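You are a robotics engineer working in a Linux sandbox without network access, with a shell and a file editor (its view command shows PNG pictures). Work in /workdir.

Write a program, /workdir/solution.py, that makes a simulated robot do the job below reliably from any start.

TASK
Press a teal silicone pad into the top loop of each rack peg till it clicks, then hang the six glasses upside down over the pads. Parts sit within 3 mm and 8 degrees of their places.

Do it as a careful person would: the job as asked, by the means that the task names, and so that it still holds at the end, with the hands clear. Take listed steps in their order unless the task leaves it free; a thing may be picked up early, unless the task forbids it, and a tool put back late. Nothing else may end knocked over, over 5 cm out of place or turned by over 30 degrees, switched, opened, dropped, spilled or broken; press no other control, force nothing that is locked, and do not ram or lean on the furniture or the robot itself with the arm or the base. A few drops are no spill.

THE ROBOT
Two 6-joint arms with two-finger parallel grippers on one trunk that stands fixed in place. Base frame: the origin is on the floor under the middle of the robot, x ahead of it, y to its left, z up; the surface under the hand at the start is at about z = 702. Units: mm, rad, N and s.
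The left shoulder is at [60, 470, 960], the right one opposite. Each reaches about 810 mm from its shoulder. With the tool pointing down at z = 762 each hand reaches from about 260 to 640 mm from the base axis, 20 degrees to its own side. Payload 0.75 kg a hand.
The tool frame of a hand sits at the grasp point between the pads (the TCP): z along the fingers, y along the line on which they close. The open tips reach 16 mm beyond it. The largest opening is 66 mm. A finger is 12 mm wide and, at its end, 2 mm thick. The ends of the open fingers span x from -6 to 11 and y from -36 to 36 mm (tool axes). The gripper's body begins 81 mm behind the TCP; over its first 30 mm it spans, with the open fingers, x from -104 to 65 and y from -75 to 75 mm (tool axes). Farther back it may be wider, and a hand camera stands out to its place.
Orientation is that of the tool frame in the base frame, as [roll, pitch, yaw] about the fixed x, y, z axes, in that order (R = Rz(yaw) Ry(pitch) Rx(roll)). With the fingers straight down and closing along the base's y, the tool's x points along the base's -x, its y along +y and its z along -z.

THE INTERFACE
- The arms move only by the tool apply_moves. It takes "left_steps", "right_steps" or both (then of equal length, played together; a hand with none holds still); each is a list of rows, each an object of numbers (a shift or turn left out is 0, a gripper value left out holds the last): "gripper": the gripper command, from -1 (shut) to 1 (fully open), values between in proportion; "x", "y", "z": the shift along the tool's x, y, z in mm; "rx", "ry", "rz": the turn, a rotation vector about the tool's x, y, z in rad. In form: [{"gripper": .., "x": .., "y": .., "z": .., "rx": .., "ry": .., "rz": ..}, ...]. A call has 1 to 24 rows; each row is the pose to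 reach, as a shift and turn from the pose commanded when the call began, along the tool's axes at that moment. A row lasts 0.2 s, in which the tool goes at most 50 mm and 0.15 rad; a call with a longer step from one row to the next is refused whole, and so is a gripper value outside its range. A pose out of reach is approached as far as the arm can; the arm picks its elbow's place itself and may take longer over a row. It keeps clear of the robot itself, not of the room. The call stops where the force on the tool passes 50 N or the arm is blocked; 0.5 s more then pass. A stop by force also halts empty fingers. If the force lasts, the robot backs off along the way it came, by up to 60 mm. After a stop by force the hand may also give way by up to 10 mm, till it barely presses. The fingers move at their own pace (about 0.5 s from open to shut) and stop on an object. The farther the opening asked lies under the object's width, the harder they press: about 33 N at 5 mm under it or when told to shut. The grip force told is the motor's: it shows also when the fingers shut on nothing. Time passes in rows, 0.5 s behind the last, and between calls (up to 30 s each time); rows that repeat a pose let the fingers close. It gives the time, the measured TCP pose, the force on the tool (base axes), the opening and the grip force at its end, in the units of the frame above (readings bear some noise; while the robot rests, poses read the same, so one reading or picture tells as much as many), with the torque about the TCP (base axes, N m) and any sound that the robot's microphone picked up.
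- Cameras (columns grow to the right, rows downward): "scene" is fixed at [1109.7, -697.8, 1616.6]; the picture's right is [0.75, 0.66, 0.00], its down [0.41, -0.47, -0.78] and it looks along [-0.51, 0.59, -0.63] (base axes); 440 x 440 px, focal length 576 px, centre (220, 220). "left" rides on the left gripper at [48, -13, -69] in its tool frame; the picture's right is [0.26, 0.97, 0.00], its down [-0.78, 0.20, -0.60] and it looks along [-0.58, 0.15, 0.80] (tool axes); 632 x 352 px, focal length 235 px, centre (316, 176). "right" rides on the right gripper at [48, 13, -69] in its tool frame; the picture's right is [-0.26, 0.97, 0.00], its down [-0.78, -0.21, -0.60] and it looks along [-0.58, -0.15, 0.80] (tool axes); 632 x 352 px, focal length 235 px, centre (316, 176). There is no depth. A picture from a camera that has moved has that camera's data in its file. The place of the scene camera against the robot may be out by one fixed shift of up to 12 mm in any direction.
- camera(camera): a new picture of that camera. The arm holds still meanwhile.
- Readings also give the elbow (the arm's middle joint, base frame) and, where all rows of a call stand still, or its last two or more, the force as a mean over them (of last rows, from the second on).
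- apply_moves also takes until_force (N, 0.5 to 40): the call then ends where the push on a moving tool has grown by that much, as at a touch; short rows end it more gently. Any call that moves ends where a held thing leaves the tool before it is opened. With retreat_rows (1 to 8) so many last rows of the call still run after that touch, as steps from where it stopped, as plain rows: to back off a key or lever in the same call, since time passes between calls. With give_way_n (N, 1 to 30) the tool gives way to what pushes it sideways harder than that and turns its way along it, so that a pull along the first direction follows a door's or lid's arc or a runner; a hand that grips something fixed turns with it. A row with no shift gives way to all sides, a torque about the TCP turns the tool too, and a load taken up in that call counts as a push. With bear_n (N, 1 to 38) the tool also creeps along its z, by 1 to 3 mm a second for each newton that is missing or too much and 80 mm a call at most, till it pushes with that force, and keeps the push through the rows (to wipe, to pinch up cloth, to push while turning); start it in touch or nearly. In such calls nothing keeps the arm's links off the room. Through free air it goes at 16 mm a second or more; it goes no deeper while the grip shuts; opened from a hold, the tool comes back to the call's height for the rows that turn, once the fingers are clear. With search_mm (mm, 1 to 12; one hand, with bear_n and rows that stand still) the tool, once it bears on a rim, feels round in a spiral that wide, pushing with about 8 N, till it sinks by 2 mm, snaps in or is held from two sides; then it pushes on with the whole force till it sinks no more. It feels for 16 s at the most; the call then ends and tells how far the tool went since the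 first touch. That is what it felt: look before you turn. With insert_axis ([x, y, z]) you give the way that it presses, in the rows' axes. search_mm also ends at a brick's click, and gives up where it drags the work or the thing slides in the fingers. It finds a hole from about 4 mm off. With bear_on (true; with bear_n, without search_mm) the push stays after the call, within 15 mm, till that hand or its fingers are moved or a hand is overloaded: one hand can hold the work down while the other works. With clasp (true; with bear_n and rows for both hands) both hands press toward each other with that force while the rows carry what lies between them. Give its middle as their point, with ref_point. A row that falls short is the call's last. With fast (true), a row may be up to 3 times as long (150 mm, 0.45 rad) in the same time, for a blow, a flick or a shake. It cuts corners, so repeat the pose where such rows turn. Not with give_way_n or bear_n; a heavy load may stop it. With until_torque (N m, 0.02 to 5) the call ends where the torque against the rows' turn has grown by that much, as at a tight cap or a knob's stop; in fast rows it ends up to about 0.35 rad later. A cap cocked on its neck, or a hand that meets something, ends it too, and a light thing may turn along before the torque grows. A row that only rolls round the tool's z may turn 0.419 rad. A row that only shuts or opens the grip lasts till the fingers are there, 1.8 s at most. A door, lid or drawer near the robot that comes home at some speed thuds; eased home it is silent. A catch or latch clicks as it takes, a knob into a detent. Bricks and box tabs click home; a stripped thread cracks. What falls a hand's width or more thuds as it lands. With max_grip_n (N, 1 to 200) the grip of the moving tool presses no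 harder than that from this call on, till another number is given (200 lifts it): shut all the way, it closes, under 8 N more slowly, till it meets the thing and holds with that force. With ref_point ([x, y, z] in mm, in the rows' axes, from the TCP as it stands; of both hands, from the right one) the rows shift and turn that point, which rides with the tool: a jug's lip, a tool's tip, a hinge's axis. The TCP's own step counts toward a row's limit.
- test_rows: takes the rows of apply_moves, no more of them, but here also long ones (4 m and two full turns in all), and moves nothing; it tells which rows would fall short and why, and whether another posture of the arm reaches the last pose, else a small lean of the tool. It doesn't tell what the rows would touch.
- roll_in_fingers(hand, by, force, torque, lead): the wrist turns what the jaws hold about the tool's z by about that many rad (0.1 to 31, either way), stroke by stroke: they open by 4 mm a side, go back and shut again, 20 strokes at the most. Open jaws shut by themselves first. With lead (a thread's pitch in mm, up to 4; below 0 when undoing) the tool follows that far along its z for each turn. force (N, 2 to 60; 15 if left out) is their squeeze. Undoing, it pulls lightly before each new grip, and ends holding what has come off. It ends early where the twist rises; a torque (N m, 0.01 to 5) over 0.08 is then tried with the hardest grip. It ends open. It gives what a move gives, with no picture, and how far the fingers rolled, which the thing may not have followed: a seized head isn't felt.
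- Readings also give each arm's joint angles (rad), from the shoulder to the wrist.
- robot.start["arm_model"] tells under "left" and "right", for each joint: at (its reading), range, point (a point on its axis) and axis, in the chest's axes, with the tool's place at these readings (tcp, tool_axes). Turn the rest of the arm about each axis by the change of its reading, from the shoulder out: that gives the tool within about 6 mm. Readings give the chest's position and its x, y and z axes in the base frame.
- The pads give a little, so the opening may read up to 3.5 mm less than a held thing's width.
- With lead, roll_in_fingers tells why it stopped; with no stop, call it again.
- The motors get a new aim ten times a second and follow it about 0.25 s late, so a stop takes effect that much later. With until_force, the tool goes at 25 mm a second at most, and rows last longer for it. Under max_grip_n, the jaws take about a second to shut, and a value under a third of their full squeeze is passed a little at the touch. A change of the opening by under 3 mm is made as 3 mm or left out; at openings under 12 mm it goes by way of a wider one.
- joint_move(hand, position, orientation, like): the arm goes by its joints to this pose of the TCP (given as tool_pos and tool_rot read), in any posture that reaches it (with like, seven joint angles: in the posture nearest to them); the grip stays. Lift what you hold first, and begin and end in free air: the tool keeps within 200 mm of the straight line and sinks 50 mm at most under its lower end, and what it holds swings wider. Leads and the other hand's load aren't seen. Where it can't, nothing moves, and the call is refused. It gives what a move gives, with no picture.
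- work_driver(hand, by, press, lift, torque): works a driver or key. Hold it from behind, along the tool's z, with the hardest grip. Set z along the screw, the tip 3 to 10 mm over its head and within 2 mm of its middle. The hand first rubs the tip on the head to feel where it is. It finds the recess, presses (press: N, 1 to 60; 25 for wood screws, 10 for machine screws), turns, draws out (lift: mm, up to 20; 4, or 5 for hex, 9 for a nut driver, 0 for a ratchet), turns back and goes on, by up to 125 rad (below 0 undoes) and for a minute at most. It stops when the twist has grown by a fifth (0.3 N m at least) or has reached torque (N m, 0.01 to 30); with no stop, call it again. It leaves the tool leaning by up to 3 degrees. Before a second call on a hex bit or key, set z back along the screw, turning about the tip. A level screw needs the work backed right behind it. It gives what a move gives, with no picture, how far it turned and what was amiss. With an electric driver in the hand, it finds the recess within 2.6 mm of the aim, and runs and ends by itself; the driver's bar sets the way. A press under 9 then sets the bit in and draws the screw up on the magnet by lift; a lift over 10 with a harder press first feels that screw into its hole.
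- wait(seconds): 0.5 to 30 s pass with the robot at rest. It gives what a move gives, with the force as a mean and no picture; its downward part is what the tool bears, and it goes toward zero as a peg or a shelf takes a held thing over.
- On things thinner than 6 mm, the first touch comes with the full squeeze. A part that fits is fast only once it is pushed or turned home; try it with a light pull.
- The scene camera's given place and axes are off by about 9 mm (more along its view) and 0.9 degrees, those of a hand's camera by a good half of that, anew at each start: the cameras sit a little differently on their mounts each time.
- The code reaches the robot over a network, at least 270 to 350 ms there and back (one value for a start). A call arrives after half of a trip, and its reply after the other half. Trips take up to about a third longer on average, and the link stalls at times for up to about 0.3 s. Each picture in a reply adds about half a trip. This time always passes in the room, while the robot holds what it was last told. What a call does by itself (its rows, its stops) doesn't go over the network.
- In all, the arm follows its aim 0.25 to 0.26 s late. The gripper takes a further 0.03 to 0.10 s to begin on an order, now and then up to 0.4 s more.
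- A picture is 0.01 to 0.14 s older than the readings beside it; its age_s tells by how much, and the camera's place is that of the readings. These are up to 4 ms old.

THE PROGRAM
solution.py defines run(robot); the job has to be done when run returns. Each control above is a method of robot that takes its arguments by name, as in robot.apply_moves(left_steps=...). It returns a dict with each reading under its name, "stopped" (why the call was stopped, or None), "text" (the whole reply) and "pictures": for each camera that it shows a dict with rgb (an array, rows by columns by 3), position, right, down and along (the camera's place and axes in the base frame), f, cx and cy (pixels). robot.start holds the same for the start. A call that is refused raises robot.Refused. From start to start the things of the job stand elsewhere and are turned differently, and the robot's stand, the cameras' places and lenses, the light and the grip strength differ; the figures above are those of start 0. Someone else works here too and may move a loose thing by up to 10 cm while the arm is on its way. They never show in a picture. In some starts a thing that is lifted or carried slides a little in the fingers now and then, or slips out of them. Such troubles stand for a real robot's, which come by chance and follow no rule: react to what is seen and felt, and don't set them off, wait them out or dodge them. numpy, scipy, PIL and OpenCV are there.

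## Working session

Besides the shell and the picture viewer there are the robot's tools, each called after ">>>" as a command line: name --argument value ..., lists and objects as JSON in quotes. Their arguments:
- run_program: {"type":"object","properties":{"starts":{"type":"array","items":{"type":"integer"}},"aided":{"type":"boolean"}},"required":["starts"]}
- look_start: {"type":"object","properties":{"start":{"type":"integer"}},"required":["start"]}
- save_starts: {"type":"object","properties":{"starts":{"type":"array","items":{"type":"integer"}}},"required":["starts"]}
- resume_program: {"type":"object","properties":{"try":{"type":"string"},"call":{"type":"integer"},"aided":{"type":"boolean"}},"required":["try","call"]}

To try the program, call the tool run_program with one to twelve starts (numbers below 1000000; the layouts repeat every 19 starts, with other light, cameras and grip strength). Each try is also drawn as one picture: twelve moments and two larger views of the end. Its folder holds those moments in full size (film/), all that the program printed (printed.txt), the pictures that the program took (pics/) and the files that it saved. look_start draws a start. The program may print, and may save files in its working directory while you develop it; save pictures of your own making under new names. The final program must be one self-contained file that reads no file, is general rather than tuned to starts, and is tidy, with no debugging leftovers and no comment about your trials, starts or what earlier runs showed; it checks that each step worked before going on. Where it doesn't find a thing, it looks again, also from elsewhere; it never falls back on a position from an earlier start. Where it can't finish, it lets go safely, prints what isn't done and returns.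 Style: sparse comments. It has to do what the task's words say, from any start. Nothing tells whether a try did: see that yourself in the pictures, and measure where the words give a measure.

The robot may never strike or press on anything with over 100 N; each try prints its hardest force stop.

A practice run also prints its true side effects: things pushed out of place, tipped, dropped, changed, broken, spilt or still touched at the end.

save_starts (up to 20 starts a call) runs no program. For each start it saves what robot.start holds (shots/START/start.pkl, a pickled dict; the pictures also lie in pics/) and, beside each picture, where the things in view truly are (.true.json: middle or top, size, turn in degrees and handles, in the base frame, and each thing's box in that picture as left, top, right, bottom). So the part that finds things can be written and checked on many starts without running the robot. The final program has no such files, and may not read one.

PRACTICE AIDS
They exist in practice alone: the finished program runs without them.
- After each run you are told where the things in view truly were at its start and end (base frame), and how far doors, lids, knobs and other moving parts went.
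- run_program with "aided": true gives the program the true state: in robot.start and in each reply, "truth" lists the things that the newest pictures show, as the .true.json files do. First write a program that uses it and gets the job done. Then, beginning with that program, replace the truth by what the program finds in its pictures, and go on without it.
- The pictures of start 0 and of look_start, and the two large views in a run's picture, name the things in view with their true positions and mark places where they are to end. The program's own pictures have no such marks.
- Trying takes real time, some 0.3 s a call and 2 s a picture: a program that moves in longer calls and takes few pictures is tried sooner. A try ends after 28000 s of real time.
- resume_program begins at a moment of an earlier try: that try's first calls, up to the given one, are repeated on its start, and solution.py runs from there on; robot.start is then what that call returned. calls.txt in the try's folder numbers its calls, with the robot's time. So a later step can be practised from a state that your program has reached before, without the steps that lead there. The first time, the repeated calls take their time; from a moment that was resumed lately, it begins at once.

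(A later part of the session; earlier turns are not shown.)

```bash
cd /workdir && cat src/d_rack.py src/e_pad.py src/f_glass.py src/g_room.py
```

```text
# ---- The rack: x across it, y along its handle, z up from the table

LOOPS = grid([64.2, -63.3], [86.7, -8.6, -101.9], [165])


def rack_wires():
    """Rows of point, tangent and radius."""
    rows = []

    def wire(points, radius):
        points = np.asarray(points, float)
        rows.append(np.c_[(points[1:] + points[:-1]) / 2, unit(np.diff(points, axis=0)), [radius] * (len(points) - 1)])

    for loop in LOOPS:
        out = np.sign(loop[0]) * X
        knee, foot = loop - 8.5 * out - 1.5 * Z, loop - 23.2 * out + [3, 0, -130.3]
        for half in (-15.05 * Y, 15.05 * Y):
            wire(np.linspace(foot, knee, 11) + half, 1.25)
            wire(np.linspace(knee, loop, 3) + half, 1.25)
        t = np.linspace(0, np.pi, 11)[:, None]
        wire(loop + 15.6 * (Y * np.cos(t) + out * np.sin(t)), 1.25)
    for s in (-1, 1):
        wire(np.linspace((0.6 + 25.5 * s, -100, 29), (0.6 + 25.5 * s, 100, 29), 17), 1.6)
        wire(np.linspace((-45, 129.6 * s, 7.4), (45, 129.6 * s, 7.4), 7), 3)
        for across_sign in (-1, 1):
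            wire((ring(30.6, 7.4, 20)[:6] + [53.1, 98.9, 0]) * [across_sign, s, 1], 3)
        wire(np.linspace((0, 127.9 * s, 30), (0, 123.3 * s, 185), 11), 3.7)
        wire(np.linspace((0, 70 * s, 198), (0, 110 * s, 198), 5), 3.7)
    y = np.linspace(-50, 50, 11)
    wire(np.c_[0 * y, y, 198.2 + 28 * np.cos(y / 42.1)], 3.7)
    return np.vstack(rows)


WIRES = rack_wires()


def gold(rgb):
    image = balanced(rgb)
    r, g, b = image.transpose(2, 0, 1)
    return np.clip(((r + g) / 2 - b - 0.5 * np.abs(0.85 * r - g)) / (image.mean(2) + 30), -0.05, 0.5)


def wire_scores(golden, cameras, sigma):
    image = np.clip(golden - 0.03, 0, 0.2)
    image = np.clip(blur(image, sigma) - blur(image, 3 * sigma), -0.1 / sigma, 0.1 / sigma)
    image[[0, -1]] = image[:, [0, -1]] = 0
    return sample(image, project(cameras, WIRES[::2, :3])).sum(1)


def match_wires(golden, camera, reach):
    pixels, normals = across(camera, WIRES[:, :3], WIRES[:, 3:6])
    depth = place(inv(camera), WIRES[:, :3])[:, 2]
    use = (depth > 30) & in_view(pixels) & (norm(np.cross(unit(WIRES[:, :3] - camera[:3, 3]), WIRES[:, 3:6])) > 0.2)
    use[0] |= not use.any()
    pixels, normals = pixels[use], normals[use]
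    width = np.hypot(np.minimum(WIRES[use, 6] * FOCAL / np.maximum(depth[use], 30), 12) * 0.9, 0.8)
    steps, taps = np.linspace(-1, 1, 41) * (reach + 0.3 * width)[:, None], np.linspace(-3, 3, 13)
    kernel = (1 - taps ** 2) * np.exp(-taps ** 2 / 2)
    probes = pixels[:, None, None] + (steps[..., None] + width[:, None, None] * taps)[..., None] * normals[:, None, None]
    along = (normals[:, ::-1] * [1, -1])[:, None, None]
    ridge = np.mean([sample(golden, probes + a * along) @ (kernel - kernel.mean()) for a in (-1.2, 0, 1.2)], 0)
    inner, i = ridge[:, 1:-1], np.arange(len(pixels))
    peaks = (inner >= ridge[:, :-2]) & (inner > ridge[:, 2:]) & (inner > 0.125)
    j = np.argmax(peaks * inner * np.exp(-np.linspace(-1, 1, 39) ** 2), 1) + 1
    found = peaks[i, j - 1]
    off = steps[i, j] + (steps[:, 1] - steps[:, 0]) * peak_offset(ridge[i, j - 1], ridge[i, j], ridge[i, j + 1])
    weighted = normals / np.hypot(1, 0.4 * width)[:, None]
    return WIRES[use, :3][found], (pixels + off[:, None] * normals)[found], weighted[found]


def track_rack(golden, guess, cov):
    """The camera's pose in the rack's frame, its covariance and the number of wire points that fit."""
    def misfit(step, points, seen, normals):
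        return ((project(guess @ twist(step), points) - seen) * normals).sum(-1)

    step, prior = np.zeros(6), 0.4 * np.linalg.cholesky(np.linalg.inv(cov)).T
    doubt = FOCAL * np.sqrt(np.trace(cov[:3, :3]) + np.trace(cov[3:, 3:]) / 250 ** 2)
    sigmas = [s for s in (6, 4.5, 3.5, 2.7, 2, 2, 1.5) if s < doubt]
    if sigmas:
        step = search([lambda d, s=s: wire_scores(golden, guess @ twist(d), s) for s in sigmas], cov)
    for reach in (6, 4, 2.5, 2):
        match = match_wires(golden, guess @ twist(step), reach)
        step = least_squares(lambda d: np.r_[misfit(d, *match), prior @ d], step, loss="cauchy", f_scale=reach / 4,
                             x_scale=np.sqrt(np.diag(cov)), ftol=1e-4).x
    gaps = misfit(step, *match)
    slopes = ((misfit(step + 1e-4 * np.eye(6), *match) - gaps) / 1e-4)[:, np.abs(gaps) < 0.6]
    floor = np.diag([1.0] * 3 + [1e-5] * 3)
    return guess @ twist(step), np.linalg.inv(slopes @ slopes.T / 0.5 ** 2 + floor), slopes.shape[1]


class Estimate:
    """A Kalman filter, fed with sightings of the rack, for its pose and size and for both arms' errors."""

    SLACK = np.diag(np.square([0.002] * 3 + [0.5] * 3))

    def __init__(self, arms):
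        self.arms = arms
        self.eyes = {side: arm.eye for side, arm in arms.items()}
        zero = np.array([1, 0.6, 0.6, 3, 3, 3]) * DEG
        mount, eye = [0.007, 0.007, 1e-4, 2, 2, 1.5], [0.0025] * 3 + [0.4] * 3
        self.mean = np.r_[560, 0, 704, 0, 1, np.zeros(36)]
        self.cov = np.diag(np.r_[200, 200, 8, 1, 0.02, np.tile(np.r_[zero, mount, eye], 2)] ** 2)

    @property
    def rack(self):
        return pose(turn(2, self.mean[3]), self.mean[:3])

    @property
    def table(self):
        return self.mean[2]

    @property
    def size(self):
        return self.mean[4]

    def errors(self, state, side):
        own, shoulder = state[..., 5 + 18 * SIDES.index(side):], shift(SHOULDER[side])
        return own[..., :6], shoulder @ twist(own[..., 6:]) @ inv(shoulder), self.eyes[side] @ twist(own[..., 12:])

    def expected(self, state, side, q):
        zero, mount, eye = self.errors(state, side)
        camera = inv(pose(turn(2, state[..., 3]), state[..., :3])) @ mount @ links(side, q + zero)[2] @ eye
        return pose(camera, camera[..., :3, 3] / state[..., 4:5])

    def linearise(self, state, side, q, camera):
        states = state + np.vstack([np.zeros(len(state)), 1e-4 * np.eye(len(state))])
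        gaps = untwist(inv(camera) @ self.expected(states, side, q))
        return gaps[0], (gaps[1:] - gaps[0]).T / 1e-4

    def absorb(self, sightings, prior=None):
        mean, cov = prior or (self.mean, self.cov)
        state = self.mean
        for _ in range(3):
            info = np.linalg.inv(cov)
            pull = info @ (mean - state)
            for side, q, camera, noise in sightings:
                gap, slopes = self.linearise(state, side, q, camera)
                weight = slopes.T @ np.linalg.inv(noise + self.SLACK)
                info, pull = info + weight @ slopes, pull - weight @ gap
            state = state + np.linalg.solve(info, pull)
        self.mean, self.cov = state, np.linalg.inv(info)
        for side, arm in self.arms.items():
            arm.zero, arm.mount, arm.eye = self.errors(state, side)

    def put(self, rack):
        self.mean[[0, 1, 3]] = *rack[:2, 3], heading_of(rack[:3, 0])

    def loosen(self, by):
        """The rack may have slid by about so many millimetres."""
        self.cov = self.cov + np.diag(np.r_[by, by, 0, by / 130, np.zeros(37)] ** 2)

    def sight(self, arm, rgb, least):
        guess = self.expected(self.mean, arm.side, arm.q)
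        slopes = self.linearise(self.mean, arm.side, arm.q, guess)[1]
        cov = slopes @ self.cov @ slopes.T + 4 * self.SLACK
        camera, noise, count = track_rack(gold(rgb), guess, cov)
        gap = untwist(inv(guess) @ camera)
        LOG('sight', arm.side, count, gap[:3] / DEG, gap[3:], gap @ np.linalg.solve(cov + noise, gap))
        KEEP('sight', rgb=rgb, guess=guess, camera=camera, count=count, cov=cov)
        if count >= least and gap @ np.linalg.solve(cov + noise, gap) < 40:
            return arm.side, arm.q, camera, noise
        return None

    def find_rack(self, arm, rgb):
        """Searches the whole table for the rack and starts its estimate afresh there."""
        golden, camera = gold(rgb), arm.camera
        spots = on_level(camera, np.argwhere(blur(golden, 1) > 0.08)[:, ::-1], self.table + 90)
        spots = spots[norm(spots[:, :2] - [500, 0]) < 450]
        if len(spots) < 100:
            return False
        middle, span = np.median(spots, 0), np.arange(-120, 121, 15)
        found = []
        for turns in np.split(np.arange(-90, 270, 7.5) * DEG, 4):
            tried = grid(middle[0] + span, middle[1] + span, [self.table], turns)
            cameras = inv(pose(turn(2, tried[:, 3]), tried[:, :3])) @ camera
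            best = cameras[np.argmax(wire_scores(golden, cameras, 4))]
            found.append(track_rack(golden, best, np.diag(np.square([0.03] * 3 + [12] * 3))))
        seen, _, count = max(found, key=lambda f: f[2])
        LOG('find', [f[2] for f in found])
        if count < 70:
            return False
        self.put(camera @ inv(seen))
        self.cov[[0, 1, 3]], self.cov[:, [0, 1, 3]] = 0, 0
        self.loosen(25)
        return True
# ---- Pads: the origin is the middle of the cap's top, z points away from the plug

PAD_HEIGHT, SEATED = 16.0, 12.0


def teal(rgb):
    r, g, b = blur(balanced(rgb), 0.7).transpose(2, 0, 1)
    return (np.minimum(g, b + 0.1 * g) - r - np.maximum(b - g, 0)) / (g + 18)


def pad_points(size):
    return size * np.vstack([ring(15.9, -1.2, 48), ring(16.75, -2.2, 48), ring(16.75, -10.8, 48)])


def spot_pads(view, table, size):
    """Places of teal patches if they lay on the table, and their areas as shares of a whole pad's."""
    rgb, camera, _ = view
    mask = cv2.morphologyEx(np.uint8(teal(rgb) > 0.28), cv2.MORPH_OPEN, np.ones((2, 2), np.uint8), anchor=(0, 0))
    labels, count = ndimage.label(cv2.morphologyEx(mask, cv2.MORPH_CLOSE, np.ones((5, 5), np.uint8)))
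    found = []
    for patch in (np.argwhere((labels == k + 1))[:, ::-1] + 1 for k in range(count)):
        spot = on_level(camera, patch.mean(0), table + PAD_HEIGHT * size)
        if len(patch) < 25 or norm(spot - camera[:3, 3]) > 800:
            continue
        for _ in range(3):
            m = cv2.moments(cv2.convexHull(np.float32(project(camera, spot + pad_points(size)))))
            drift = patch.mean(0) - np.array([m["m10"], m["m01"]]) / m["m00"]
            spot = on_level(camera, project(camera, spot) + drift, spot[2])
        if len(patch) > 0.3 * m["m00"]:
            found.append((spot, len(patch) / m["m00"]))
    return found


def fit_pad(view, guess, spread, size):
    """Fits a pad's outline. Returns its pose and the share of the unhidden outline that fits."""
    rgb, camera, hidden = view
    colour, points, spread = teal(rgb), pad_points(size), np.asarray(spread, float)
    inside = np.float32(np.where(hidden, 0, np.clip((colour - 0.28) * 8, -1, 1)))
    core = np.vstack([ring(r * size, h * size, 16) for r in (8, 15) for h in (-1.5, -8.5)])
    step = search([lambda d, s=s: sample(blur(inside, s), project(camera, place(guess @ twist(d), core))).mean(1)
                   - 0.003 * norm(d / spread) ** 2 for s in (6, 4, 2)], spread, 500)
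    redness = np.maximum(balanced(rgb) @ np.float32([1.2, -0.6, -0.6]) + 150, 0)
    for reach in (10, 6, 3, 2):
        pixels = project(camera, place(guess @ twist(step), points))
        hull = cv2.convexHull(np.float32(pixels), returnPoints=False)[:, 0]
        pixels = pixels[hull]
        normals = unit(unit(np.roll(pixels, -1, 0) - pixels) + unit(pixels - np.roll(pixels, 1, 0)))[:, ::-1] * [1, -1]
        clear = in_view(pixels, 5) & (sample(np.float32(hidden), pixels[None])[0] < 0.5)
        found, seen = rising_edges(redness, pixels, normals, reach)
        use = found & clear

        def misfit(d):
            gaps = ((project(camera, place(guess @ twist(d), points[hull])) - seen) * normals).sum(1)
            return np.r_[gaps[use], d / spread]

        fit = least_squares(misfit, step, loss="soft_l1", f_scale=reach / 4, x_scale=spread, ftol=1e-4)
        step = fit.x
    return guess @ twist(step), (np.abs(fit.fun[:-6]) < 1.2).sum() / max(clear.sum(), 15)
# ---- Glasses: the origin is the middle of the foot, z points to the mouth

GLASS_HEIGHT, GLASS_RIM, GLASS_BASE = 104.0, 40.3, 11.0


def wall_radius(height):
    return 34.2 + 0.067 * height


def line_field(image, sigma):
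    """Rows that give, times (1, cos 2a, sin 2a), how clearly a dark line with its normal at angle a passes a pixel."""
    soft = blur(np.log(image + 12), sigma)
    xx, xy, yy = (cv2.Sobel(soft, cv2.CV_32F, i, 2 - i) * sigma ** 2 / 4 for i in (2, 1, 0))
    return np.dstack([xx + yy, xx - yy, 2 * xy]) / (2 * np.sqrt(xx ** 2 + 2 * xy ** 2 + yy ** 2) + 0.03)[..., None]


def rim_votes(view, corner, shape, step, radius):
    """For a level grid of places: how well a rim there shows in this view, and how much of it isn't hidden."""
    local = inv(view.camera) @ np.c_[[0, step, 0, 0], [step, 0, 0, 0], np.r_[corner, 1]]
    warp = np.c_[FOCAL * np.eye(3)[:, :2], np.r_[CENTRE, 1]] @ local[:3]
    flat, shown = (cv2.warpPerspective(image, warp, shape[::-1], flags=cv2.INTER_LINEAR | cv2.WARP_INVERSE_MAP)
                   for image in (grey(view.rgb), np.float32(~view.hidden)))
    rows, columns = np.ogrid[:shape[0], :shape[1]]
    x, y, height = (view.camera[:3, 3] - corner) / step
    shown *= (np.hypot(rows - x, columns - y) < 1.6 * height) & (warp[2, 0] * columns + warp[2, 1] * rows > -warp[2, 2])
    shown = cv2.erode(shown, np.ones((5, 5)))
    field = line_field(flat, 1.5 / step) * shown[..., None]
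    rows, columns = np.mgrid[-1:1:(2 * int(radius / step) + 5) * 1j, -1:1:(2 * int(radius / step) + 5) * 1j]
    band = np.maximum(1 - np.abs(np.hypot(rows, columns) * (len(rows) // 2) - radius / step), 0)
    band, angle = band / band.sum(), 2 * np.arctan2(rows, columns)
    votes = sum(cv2.filter2D(field[..., i], -1, band * wave) for i, wave in enumerate((1, np.cos(angle), np.sin(angle))))
    return votes, cv2.filter2D(shown, -1, band)


def spot_glasses(views, low, high, table, size, step=1.5, slack=3.0):
    """Feet of upright glasses between two corners on the table, with their scores, the clearest first."""
    corner, shape = np.r_[low[:2], table + size * (GLASS_HEIGHT - 1)], tuple(np.int32(np.subtract(high, low)[:2] / step))
    votes, shown = 0, 0.3
    for view in views:
        more, seen = rim_votes(view, corner, shape, step, size * GLASS_RIM)
        votes = votes + seen * cv2.dilate(more, np.ones((2 * int(slack / step) + 1,) * 2))
        shown = shown + seen ** 2
    score = blur(votes / shown, 0.5 + slack / step / 2)
    peaks = np.argwhere((score == ndimage.maximum_filter(score, int(100 / step))) & (score > 0.15))
    found = [(np.r_[corner[:2] + step * peak, table], score[tuple(peak)], shown[tuple(peak)]) for peak in peaks]
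    return sorted(found, key=lambda f: -f[1])


def edge_field(rgb):
    """Rows that give, times (cos 2a, sin 2a), how clearly an edge with its normal at angle a passes a pixel."""
    soft = blur(np.log(grey(rgb) + 12), 0.7)
    x, y = (cv2.Scharr(soft, cv2.CV_32F, i, 1 - i) / 32 for i in (1, 0))
    return np.dstack([x * x - y * y, 2 * x * y]) / (blur(x * x + y * y, 1.2) + 0.02 ** 2)[..., None]


def glass_lines(eye):
    """Rows of point, tangent and weight: the star under the foot, the foot's edge and the outline as seen from eye."""
    def wall(angles, heights):
        return np.c_[np.cos(angles) * wall_radius(heights), np.sin(angles) * wall_radius(heights), heights]

    rows = [np.c_[ring(r, 3.5, 2 * r), ring(1, 0, 2 * r), [0.5] * (2 * r)] for r in (5, 8, 11, 14, 18)]
    rows.append(np.c_[ring(34.75, 5.25, 120), np.cross(Z, ring(1, 0, 120)), np.ones(120)])
    half = np.arccos(np.clip(wall_radius(eye[2]) / norm(eye[:2]), -1, 1))
    if half > 0.4:
        angles = heading_of(eye) + np.linspace(-half, half, 30)
        rim = wall(angles, np.full(30, GLASS_HEIGHT))
        rows.append(np.c_[rim, unit(np.cross(Z, rim)), np.ones(30)])
        for side in (wall(angle, np.linspace(12, 100, 20)) for angle in angles[[0, -1]]):
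            rows.append(np.c_[side, unit(np.gradient(side, axis=0)), np.full(20, 0.7)])
    return np.vstack(rows)


def fit_glass(views, guess, spread, size, pivot=0.0):
    """Fits a glass that is seen from its foot's side, and may have tilted about a point so far up its axis.
    Returns its pose and how well its lines show."""
    def posed(steps):
        return guess @ shift(pivot * Z) @ twist(steps) @ shift(-pivot * Z)

    def score(steps, sigma):
        total, shown = -0.5 * norm(steps / spread) ** 2, 20
        for camera, edges, lines in seen:
            pixels, normals = across(inv(posed(steps)) @ camera, size * lines[:, :3], lines[:, 3:6])
            field, (x, y) = sample(blur(edges, sigma), pixels), np.moveaxis(normals, -1, 0)
            weights = in_view(pixels) * lines[:, 6]
            total = total + ((field[..., 0] * (x * x - y * y) + field[..., 1] * 2 * x * y) * weights).sum(1)
            shown = shown + weights.sum(1)
        return total, shown

    seen = [(v.camera, edge_field(v.rgb), glass_lines(place(inv(guess), v.camera[:3, 3]) / size)) for v in views]
    step = search([lambda d, s=s: score(d, s)[0] for s in (3, 2.5, 2, 1.5, 1.2, 1, 1, 1)], spread, 400)
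    return posed(step), np.divide(*score(step[None], 1))[0]


def pad_under(view, glass, size):
    """The way from a glass's axis to the pad that shows through its foot, or None."""
    colour = blur(np.float32(np.clip((teal(view.rgb) - 0.18) * 10, -1, 1)), 1)
    offsets = grid(np.arange(-14, 14, 0.35), np.arange(-14, 14, 0.35), [0])
    rings = size * np.vstack([ring(r, 10.2, 40) for r in range(14, 20)])
    inner, outer = np.split(project(inv(glass) @ view.camera, offsets[:, None] + rings), 2, 1)
    shown = in_view(inner) & in_view(outer)
    score = ((sample(colour, inner) - sample(colour, outer)) * shown).sum(1) / (2 * shown.sum(1) + 10)
    LOG('   under', score.max()) if score.max() < 0.5 else 0
    return glass[:3, :3] @ offsets[score > 0.95 * score.max()].mean(0) if score.max() > 0.3 else None
# ---- Keeping clear of things

HAND_BOXES = np.array([[[-21, -75, -108], [21, 75, -78]], [[-35, -35, -230], [35, 35, -100]],
                       [[20, -24, -88], [62, 24, -68]], [[-107, -22, -140], [-35, 22, -87]]], float)
PLATFORM_FRONT, PLATFORM_TOP = 182.0, 835.0
RACK_POINTS = np.vstack([WIRES[:, :3], grid([-88, 88], np.arange(-105, 106, 15), [15]),
                         grid(np.arange(-70, 71, 14), [-128, 128], [15]), grid([0], [-120, -60, 60, 120], [200])])
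GLASS_POINTS = np.vstack([ring(wall_radius(h), h, 24) for h in (7, 30, 55, 80, 104)] + [ring(28, 0, 12)])


def hand_corners(width):
    boxes = [grid(*box.T) for box in HAND_BOXES]
    return np.vstack(boxes + [grid([-2, 8], [-width / 2 - 2, width / 2 + 2], [16])])


def hand_distance(local, width):
    """Roughly how far points, given in the tool's frame, lie from the hand."""
    x, y, t = local[..., 0], np.abs(local[..., 1]) - width / 2, 16 - local[..., 2]
    nearest = np.maximum.reduce([x - 7.8 - 0.203 * t, -2 - 0.362 * t - x, 0.101 * t - y, y - 2 - 0.45 * t,
                                 -t, t - 95, np.abs(x) - 26, y - 30])
    for low, high in HAND_BOXES:
        out = np.maximum(low - local, local - high)
        nearest = np.minimum(nearest, np.maximum(np.maximum(out[..., 0], out[..., 1]), out[..., 2]))
    return nearest


def clearance(arm, qs, points, table, width=OPEN, glass=None):
    """The least distance of hand, forearm and held glass from the points, the table and the robot's platform."""
    elbow, wrist, tool = (arm.mount @ frame for frame in links(arm.side, qs + arm.zero))
    corners = place(tool, hand_corners(width))
    body = corners[:, :-4] if glass is None else np.hstack([corners, place(tool @ glass, GLASS_POINTS[::3])])
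    stand = np.hstack([body, corners[:, -4:]])
    least = np.minimum(body[..., 2].min(1) - table,
                       np.maximum(stand[..., 0] - PLATFORM_FRONT, stand[..., 2] - PLATFORM_TOP).min(1))
    base = stand - SHOULDER[arm.side]
    least = np.minimum(least, np.maximum(norm(base[..., :2]) - 80, base[..., 2] - 50).min(1))
    points = points[cKDTree(place(tool, -130 * Z)).query(points)[0] < 300]
    if len(points):
        least = np.minimum(least, hand_distance(place(inv(tool), points), width).min(1))
        local = place(inv(wrist), points)
        local[..., 2] -= np.clip(local[..., 2], -FOREARM, 0)
        least = np.minimum(least, norm(local).min(1) - 38)
        if glass is not None:
            local = place(inv(tool @ glass), points)
            least = np.minimum(least, np.maximum(norm(local[..., :2]) - 42, np.abs(local[..., 2] - 52) - 52).min(1))
    return least
```

```bash
cd /workdir && cat src/h_cell.py src/i_pads.py
```

```text
# ---- The work cell: what stands where, and how the arms get about in it

SPINS = np.arange(-180, 180, 5) * DEG


def view_poses(arm, eye, target):
    """Tool poses with the camera at eye and the target in the part of the picture that the fingers leave free."""
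    return frame_along(unit(np.subtract(target, eye)), eye) @ turn(2, SPINS) @ turn(0, -0.34) @ inv(arm.eye)


def off_rack(racks, spots):
    """How far spots on the table lie outside the rack's base."""
    return norm(np.maximum(np.abs(place(inv(racks), spots)[..., :2]) - (55, 100), 0)) - 32


def nearest(spots, others):
    """For each spot, the level distance to the nearest of the others."""
    gaps = np.asarray(spots)[..., None, :2] - np.reshape(others, (-1, 3))[:, :2]
    return norm(gaps).min(-1, initial=1e3)


def opens_up(gaps, path, slope, enough):
    """Whether a gap is wide enough all along a path; it may narrow toward both ends."""
    wanted = np.minimum(gaps[0] + slope * norm(path - path[0]), gaps[-1] + slope * norm(path - path[-1]))
    return (gaps > np.minimum(wanted - 15 * slope, enough)).all()


def rest_pose(arm):
    s = MIRROR[arm.side]
    return pose(aim(s * 20 * DEG, 80 * DEG), (330, -s * 380, 1080))


class Cell:
    def __init__(self, robot):
        self.arms = {side: Arm(robot, side) for side in SIDES}
        self.left, self.right = self.arms.values()
        self.estimate = Estimate(self.arms)
        self.pads, self.glasses = [], []
        self.padded, self.hung = set(), {}  # pegs with a pad; pegs with a glass, and by how much it is off
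        self.at_work = self.way = None

    rack = property(lambda self: self.estimate.rack)
    table = property(lambda self: self.estimate.table)
    size = property(lambda self: self.estimate.size)

    def seat(self, peg):
        """The middle of a seated pad's top, in the rack's frame."""
        return self.size * (LOOPS[peg] + SEATED * Z)

    def hanging(self, peg):
        return shift(self.seat(peg) + self.size * GLASS_BASE * Z) @ turn(0, np.pi)

    def obstacles(self, arm, but=None):
        pad, glass = pad_points(self.size)[:48:6], self.size * GLASS_POINTS
        fixed = [self.size * RACK_POINTS] + [self.seat(peg) + pad for peg in self.padded]
        fixed += [place(self.hanging(peg), glass) for peg in self.hung if peg != but]
        other = self.left if arm is self.right else self.right
        hand = [hand_corners(other.width)] + ([] if other.glass is None else [place(other.glass, glass)])
        stays_at = rest_pose(other) if self.at_work == other.side else other.tool
        return np.vstack([place(self.rack, np.vstack(fixed)), place(stays_at, np.vstack(hand))]
                         + [spot + pad for spot in self.pads] + [spot + glass for spot in self.glasses])

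    def room(self, arm, tools, width=OPEN, points=None):
        """The clearance at each of these poses; minus infinity out of reach."""
        room, reached = np.full(len(tools), -np.inf), arm.leeway(tools) > 0.03
        if reached.any():
            points = self.obstacles(arm) if points is None else points
            room[reached] = clearance(arm, arm.inverse(tools[reached]), points, self.table, width)
        return room

    def choose(self, arm, tools, room, cost=0, least=3, plenty=25):
        """The index of the pose that is clear, easy on the joints and near the arm's posture, or None."""
        turning = np.nan_to_num(np.abs(arm.inverse(tools) - arm.q)[:, 3:].sum(1))
        merit = np.minimum(room, plenty) + 60 * np.minimum(arm.leeway(tools), 0.35) - 1.5 * turning - cost
        return int(np.argmax(np.where(room >= least, merit, -np.inf))) if room.max() >= least else None

    def choose_low(self, arm, tools, width, cost=0):
        """The best of these poses that can also be come at from straight above, or None."""
        room = np.minimum(self.room(arm, tools, width), self.room(arm, shift(60 * Z) @ tools, width))
        best = self.choose(arm, tools, room, cost)
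        return None if best is None else tools[best]

    def travel(self, arm, tool, width=None):
        """Goes to a pose, over a detour where the direct way isn't clear."""
        if self.at_work not in (arm.side, None):
            idle, self.at_work = self.arms[self.at_work], None
            self.travel(idle, rest_pose(idle))
        self.at_work = arm.side
        goal, points, random = arm.inverse(tool), self.obstacles(arm), np.random.default_rng(1)
        if np.isnan(goal).any():
            raise Failed(f"the {arm.side} arm can't reach")
        load = [] if arm.glass is None else [place(arm.glass, GLASS_POINTS)]
        for stray in np.linspace(0, 0.9, 300) ** 1.3:
            vias = arm.q + np.outer(np.sort(random.beta(0.4, 0.4, 2)), goal - arm.q)
            vias += stray * random.normal([0, -1, 0, 0, 0.3, 0], [0.4, 0.5, 0.5, 0.4, 0.5, 0.4], (2, 6))
            stops = [arm.q, *np.clip(vias, LOWEST, HIGHEST), goal]
            path = np.vstack([np.linspace(a, b, 16) for a, b in zip(stops, stops[1:])])
            room = clearance(arm, path, points, self.table, max(arm.width, width or 0), arm.glass)
            tools = arm.forward(path)
            tips = place(tools, TIP)
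            height = place(tools, np.vstack([hand_corners(OPEN)] + load))[..., 2].min(1) - self.table
            if opens_up(room, tips, 0.2, 30) and opens_up(height, tips[:, :2], 0.5, 130):
                LOG('   detour', stray) if stray else 0
                return arm.follow(arm.pace(path, 200 if arm.glass is None else 150), width=width)
        raise Failed(f"the {arm.side} arm finds no clear way")

    def view(self, arm, eye, target, roll=None):
        """A picture of the target from this place, or None where the hand can't go."""
        tools = view_poses(arm, eye, target)
        q = np.nan_to_num(arm.inverse(tools))
        cost = 5 * np.abs(q[:, 3]) + (0 if roll is None else 20 * np.abs(q[:, 5] - roll))
        best = self.choose(arm, tools, self.room(arm, tools), cost, least=20)
        if best is None:
            return None
        self.travel(arm, tools[best], width=OPEN)
        return arm.look()

    def sight_rack(self, arm, view, slid=3.0):
        """Updates the estimate. Returns the rack's pose as this very picture has it, or None."""
        self.estimate.loosen(slid)
        sighting = self.estimate.sight(arm, view.rgb, 60 if self.hung else 27)
        if sighting is None:
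            return None
        self.estimate.absorb([sighting])
        return arm.camera @ inv(pose(sighting[2], self.size * sighting[2][:3, 3]))

    def find_rack_by_pads(self, view):
        """Hung glasses hide the rack's wires, but the pads show through them."""
        colour = np.float32(teal(view.rgb) > 0.15)
        discs = [np.vstack([self.seat(peg) + ring(radius, 0, 8) for peg in self.padded]) for radius in (10, 24)]

        def score(steps, sigma):
            cameras = inv(self.rack @ twist(steps)) @ view.camera
            return np.subtract(*[sample(blur(colour, sigma), project(cameras, disc)).mean(1) for disc in discs])

        step = search([lambda d, s=s: score(d, s) for s in (10, 10, 8, 6, 4, 3, 3)], (0, 0, 0.2, 35, 35, 0), 6000)
        LOG('  by pads', step * [57, 57, 57, 1, 1, 1], score(step[None], 2))
        KEEP('bypads', view=view, rack=self.rack @ twist(step), size=self.size)
        if score(step[None], 2)[0] < 0.45:
            return False
        self.estimate.put(self.rack @ twist(step))
        return True

    def seek_rack(self):
        for eye in ((-130, -90, 430), (-230, -130, 426), (-160, -250, 446), (-200, 0, 400))[not self.hung:]:
            middle = self.rack[:3, 3]
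            view = self.view(self.right, np.maximum(middle + eye, (280, -400, 0)), middle + 100 * Z, roll=0)
            if view and (self.find_rack_by_pads(view) if self.hung else self.estimate.find_rack(self.right, view.rgb)):
                self.sight_rack(self.right, view)
                TRUE('glass rack', self.rack[:3, 3] + 114.5 * Z)
                return
        raise Failed("the rack wasn't found")

    def fit_camera(self, arm):
        best = 0
        for x, y in ((330, 330), (400, 470), (300, 200)):
            spot = np.array([x, -MIRROR[arm.side] * y, 1000])
            arm.swing(pose(aim(heading_of(spot - SHOULDER[arm.side]), 115 * DEG), spot))
            widths, pictures = zip(*[(arm.grip(width), arm.look().rgb) for width in (26, 46, OPEN)])
            eye, quality = fit_eye(arm.side, pictures, widths)
            LOG('eye', arm.side, untwist(inv(nominal_eye(arm.side)) @ eye) * [1000, 1000, 1000, 1, 1, 1], quality)
            if quality > best:
                best, arm.eye, self.estimate.eyes[arm.side] = quality, eye, eye
            if best > 0.7:
                break
        arm.swing(rest_pose(arm))

    def calibrate(self):
        """Looks at the rack from many postures, which fixes its pose and the arms' errors. Returns the views."""
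        estimate, sightings, views = self.estimate, [], []
        for arm in self.arms.values():
            self.fit_camera(arm)
        self.seek_rack()
        prior = estimate.mean.copy(), estimate.cov + np.diag(np.r_[100, 100, 0, 1, np.zeros(37)] ** 2)
        for arm in (self.right, self.left):
            for bearing, away, up, roll in ((0, 260, 400, 0), (-35, 230, 330, 0), (-10, 260, 290, 0),
                                            (0, 130, 400, 1.5), (40, 260, 400, 1.5), (-30, 200, 400, 2.8),
                                            (30, 230, 370, -1.5), (0, 150, 400, -2.8)):
                middle = self.rack[:3, 3]
                way = heading_of(SHOULDER[arm.side] - middle) + MIRROR[arm.side] * bearing * DEG
                view = self.view(arm, middle + [away * np.cos(way), away * np.sin(way), up], middle + 100 * Z, roll)
                sighting = view and estimate.sight(arm, view.rgb, 50)
                if sighting:
                    sightings.append(sighting)
                    views.append((arm, arm.q, view))
                    estimate.absorb(sightings, prior)
            if sum(sighting[0] == arm.side for sighting in sightings) < 3:
                raise Failed(f"the {arm.side} camera doesn't make out the rack")
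        LOG('rack', estimate.mean[:3], estimate.mean[3] / DEG, self.size * 100, 'zero', estimate.mean[5:11] / DEG, estimate.mean[23:29] / DEG)
        return [view._replace(camera=arm.forward(q) @ arm.eye) for arm, q, view in views]

    def spot_loose_pads(self, views):
        seats, spots, found = place(self.rack, [self.seat(peg) for peg in range(6)]), [], []
        for view in views:
            eye = view.camera[:3, 3]
            spots += [spot for spot, share in spot_pads(view, self.table, self.size) if 0.6 < share < 1.35
                      and all(norm(np.cross(seats[peg] - eye, unit(spot - eye))) > 25 for peg in self.padded)]
        spots = np.reshape(spots, (-1, 3))
        while len(spots):
            gaps = norm(spots[:, None] - spots)
            gaps = gaps[np.argmax((gaps < 12).sum(1))]
            found.append(np.median(spots[gaps < 12], 0))
            spots = spots[gaps > 28]
        return found

    def spot_loose_glasses(self, views):
        found = spot_glasses(views, (150, -350), (900, 750), self.table, self.size)
        return [spot for spot, score, _ in found if score > 0.27 and off_rack(self.rack, spot) > 22]

    def survey(self, views=(), near=(300, 0, 0)):
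        """Looks over the table from more and more places, till all loose pads and glasses are found."""
        views, wanted = list(views), (6 - len(self.padded), 6 - len(self.hung))
        targets = grid([270, 450, 650], [-430, -230, -30, 130, 320, 510], [self.table + 50])
        targets = targets[np.argsort(nearest(targets, near))]
        for group in [[]] + np.array_split(targets, 6):
            for target in group:
                arm = self.left if target[1] > 0 else self.right
                out = (target - SHOULDER[arm.side]) * [1, 1, 0]
                views += filter(None, [self.view(arm, target - unit(out) * max(norm(out) - 470, 0) + 340 * Z, target)])
            pads, glasses = self.spot_loose_pads(views), self.spot_loose_glasses(views) if views else []
            if len(pads) >= wanted[0] and len(glasses) >= wanted[1]:
                break
        self.pads, self.glasses = pads[:wanted[0]], glasses[:wanted[1]]
        LOG('survey', len(views), 'pads', np.reshape(pads, (-1, 3))[:, :2].round().tolist(), 'glasses', np.reshape(glasses, (-1, 3))[:, :2].round().tolist())
# ---- Setting things aside

def in_the_way(way, spots, margin):
    gaps = off_rack(way, spots)
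    return gaps.min(0) < np.minimum(margin, gaps[0] - 1)


def pad_can_stay(way, spots, margin=0):
    gaps = off_rack(way, spots)
    return (gaps.min(0) > 45 + margin) & (gaps[-1] > 60 + margin) & (nearest(spots, SHOULDER["right"]) < 575 - margin)


def set_aside(cell, arm):
    """Sets what the hand holds on a free spot next to the robot, off the rack's way."""
    spots = grid(np.arange(258, 420, 11), np.arange(-623, 600, 11), [cell.table])
    spots = spots[(nearest(spots, cell.pads) > 62) & (nearest(spots, cell.glasses) > 120)]
    spots = spots[spots[:, 0] < 490 + 0.3 * spots[:, 1]]
    if arm.pad is not None:
        spots = spots[pad_can_stay(cell.way, spots, 15)] + cell.size * PAD_HEIGHT * Z
        order, hold, width, things = spots[:, 0] + 0.5 * np.abs(spots[:, 1] + 200), inv(arm.pad), 48, cell.pads
    else:
        spots = spots[off_rack(cell.way, spots).min(0) > 100]
        order, hold, width, things = nearest(spots, arm.tool[:3, 3]), inv(arm.glass), 30, cell.glasses
        if arm is cell.right:
            hold, width = shift(cell.size * GLASS_HEIGHT * Z) @ turn(0, np.pi) @ hold, OPEN
    for spot in spots[np.argsort(order)]:
        tool = cell.choose_low(arm, shift(spot) @ turn(2, SPINS) @ hold, width)
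        if tool is not None:
            LOG('aside', spot)
            cell.travel(arm, shift(60 * Z) @ tool)
            arm.line(shift(6 * Z) @ tool, speed=70)
            arm.line(shift(-1.5 * Z) @ tool, speed=15)
            arm.release(width)
            arm.rise(60)
            return things.append(spot)
    raise Failed("there is no free place on the table")


# ---- Handling pads

def pad_grip(cell, spot):
    """The arm and the tool pose that take a pad by its cap."""
    spin, lean = grid(SPINS[::2], np.array([0, 15, -15, 30, -30, 42, -42]) * DEG).T
    tools = shift(spot - cell.size * 6 * Z) @ turn(2, spin) @ turn(1, np.pi - lean) @ shift(3 * Z - TIP)
    for arm in (cell.right, cell.left):
        grip = cell.choose_low(arm, tools, 52, 50 * np.abs(lean))
        if grip is not None:
            return arm, grip
    raise Failed("a pad lies where no hand can get at it")


def check_pad(cell, arm, view):
    seen, quality = fit_pad(view, arm.tool @ arm.pad, (0.002, 0.002, 0.002, 2.5, 0.7, 1.5), cell.size)
    LOG('  held', untwist(inv(arm.tool @ arm.pad) @ seen)[3:], quality, arm.width)
    KEEP('held', view=view, seen=seen, size=cell.size)
    if quality < 0.5 or arm.width < 20:
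        raise Failed("a pad doesn't sit right between the fingers")
    arm.pad = inv(arm.tool) @ seen


def take_pad(cell, index):
    """Lifts a loose pad. Returns the arm that holds it."""
    spot = cell.pads.pop(index)
    for _ in range(3):
        arm, grip = pad_grip(cell, spot)
        cell.travel(arm, shift(60 * Z) @ grip, width=52)
        view = arm.look()
        spots = [other for other in cell.spot_loose_pads([view]) if nearest(other, cell.pads) > 20] or [spot]
        guess = min(spots, key=lambda other: norm(other - spot))
        seen, quality = fit_pad(view, shift(guess), (0.01, 0.01, 0.01, 4, 4, 1), cell.size)
        moved, spot = seen[:3, 3] - spot, seen[:3, 3]
        LOG('pad', arm.side, spot, moved, quality, 'lean', angle_between(grip[:3, 2], -Z) / DEG)
        KEEP('pad', view=view, seen=seen, size=cell.size)
        if quality > 0.6 and norm(moved) < 12:
            break
    else:
        raise Failed("a pad isn't where it was seen")
    grip = shift(moved) @ grip
    arm.line(shift(25 * Z) @ grip, shift(1.5 * Z) @ grip, speed=70)
    arm.settle(grip, (0.9, 1.8, 0.9))
    arm.pad = inv(arm.tool) @ pose(turn(2, heading_of(arm.tool[:3, 1]) - np.pi / 2), spot)
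    arm.pad[1, 3] = 0
    arm.grip(0)
    arm.rise(60)
    check_pad(cell, arm, arm.look())
    return arm


def press_pad(cell, peg):
    """Presses the pad in the right hand into a peg's loop till it clicks."""
    arm = cell.right
    tool = cell.choose_low(arm, cell.rack @ shift(cell.seat(peg)) @ turn(2, SPINS) @ inv(arm.pad), 46)
    if tool is None:
        raise Failed("a peg is out of reach")
    seated = inv(cell.rack) @ tool @ arm.pad
    cell.travel(arm, shift(60 * Z) @ tool)
    for _ in range(3):
        arm.line(shift(14 * Z) @ tool, speed=60)
        view = arm.look()
        check_pad(cell, arm, view)
        rack = cell.sight_rack(arm, view)
        tool = (cell.rack if rack is None else rack) @ seated @ inv(arm.pad)
        KEEP('press', view=view, rack=rack, size=cell.size)
        arm.settle(shift(9.5 * Z) @ tool, (0.6, 0.6, 1.5))
        arm.heard = ""
        arm.line(shift(3 * Z) @ tool, speed=12, loaded=True)
        for force in (5, 12, 19, 26, 33, 39):
            if "snap" not in arm.heard:
                arm.push(tool, -force * Z)
                LOG('   push', peg, force, (place(arm.tool, TIP) - place(tool, TIP)), arm.force, arm.width)
        arm.push(arm.tool, -2 * Z)
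        if "snap" in arm.heard:
            break
    else:
        arm.rise(60)
        raise Failed("a pad doesn't click in")
    arm.release(46)
    arm.rise(45)
    view = arm.look()
    cell.sight_rack(arm, view)
    seen, quality = fit_pad(view, cell.rack @ seated, (0.01, 0.01, 0.01, 3, 3, 3), cell.size)
    LOG('  seated', untwist(inv(cell.rack @ seated) @ seen)[3:], quality)
    TRUE('silicone', seen[:3, 3] - 7.9 * Z)
    if quality < 0.5 or norm(seen[:3, 3] - place(cell.rack, cell.seat(peg))) > 6:
        raise Failed("a pad doesn't sit in its loop")
    cell.padded.add(peg)


def fit_next_pad(cell, failures):
    if not cell.pads:
        raise Failed("a pad wasn't found")
    arm = take_pad(cell, failures % len(cell.pads))
    if arm is cell.right and angle_between(arm.tool[:3, 2], -Z) < 20 * DEG:
        press_pad(cell, min(set(range(6)) - cell.padded))
    else:
        set_aside(cell, arm)
    return len(cell.padded) == 6
```

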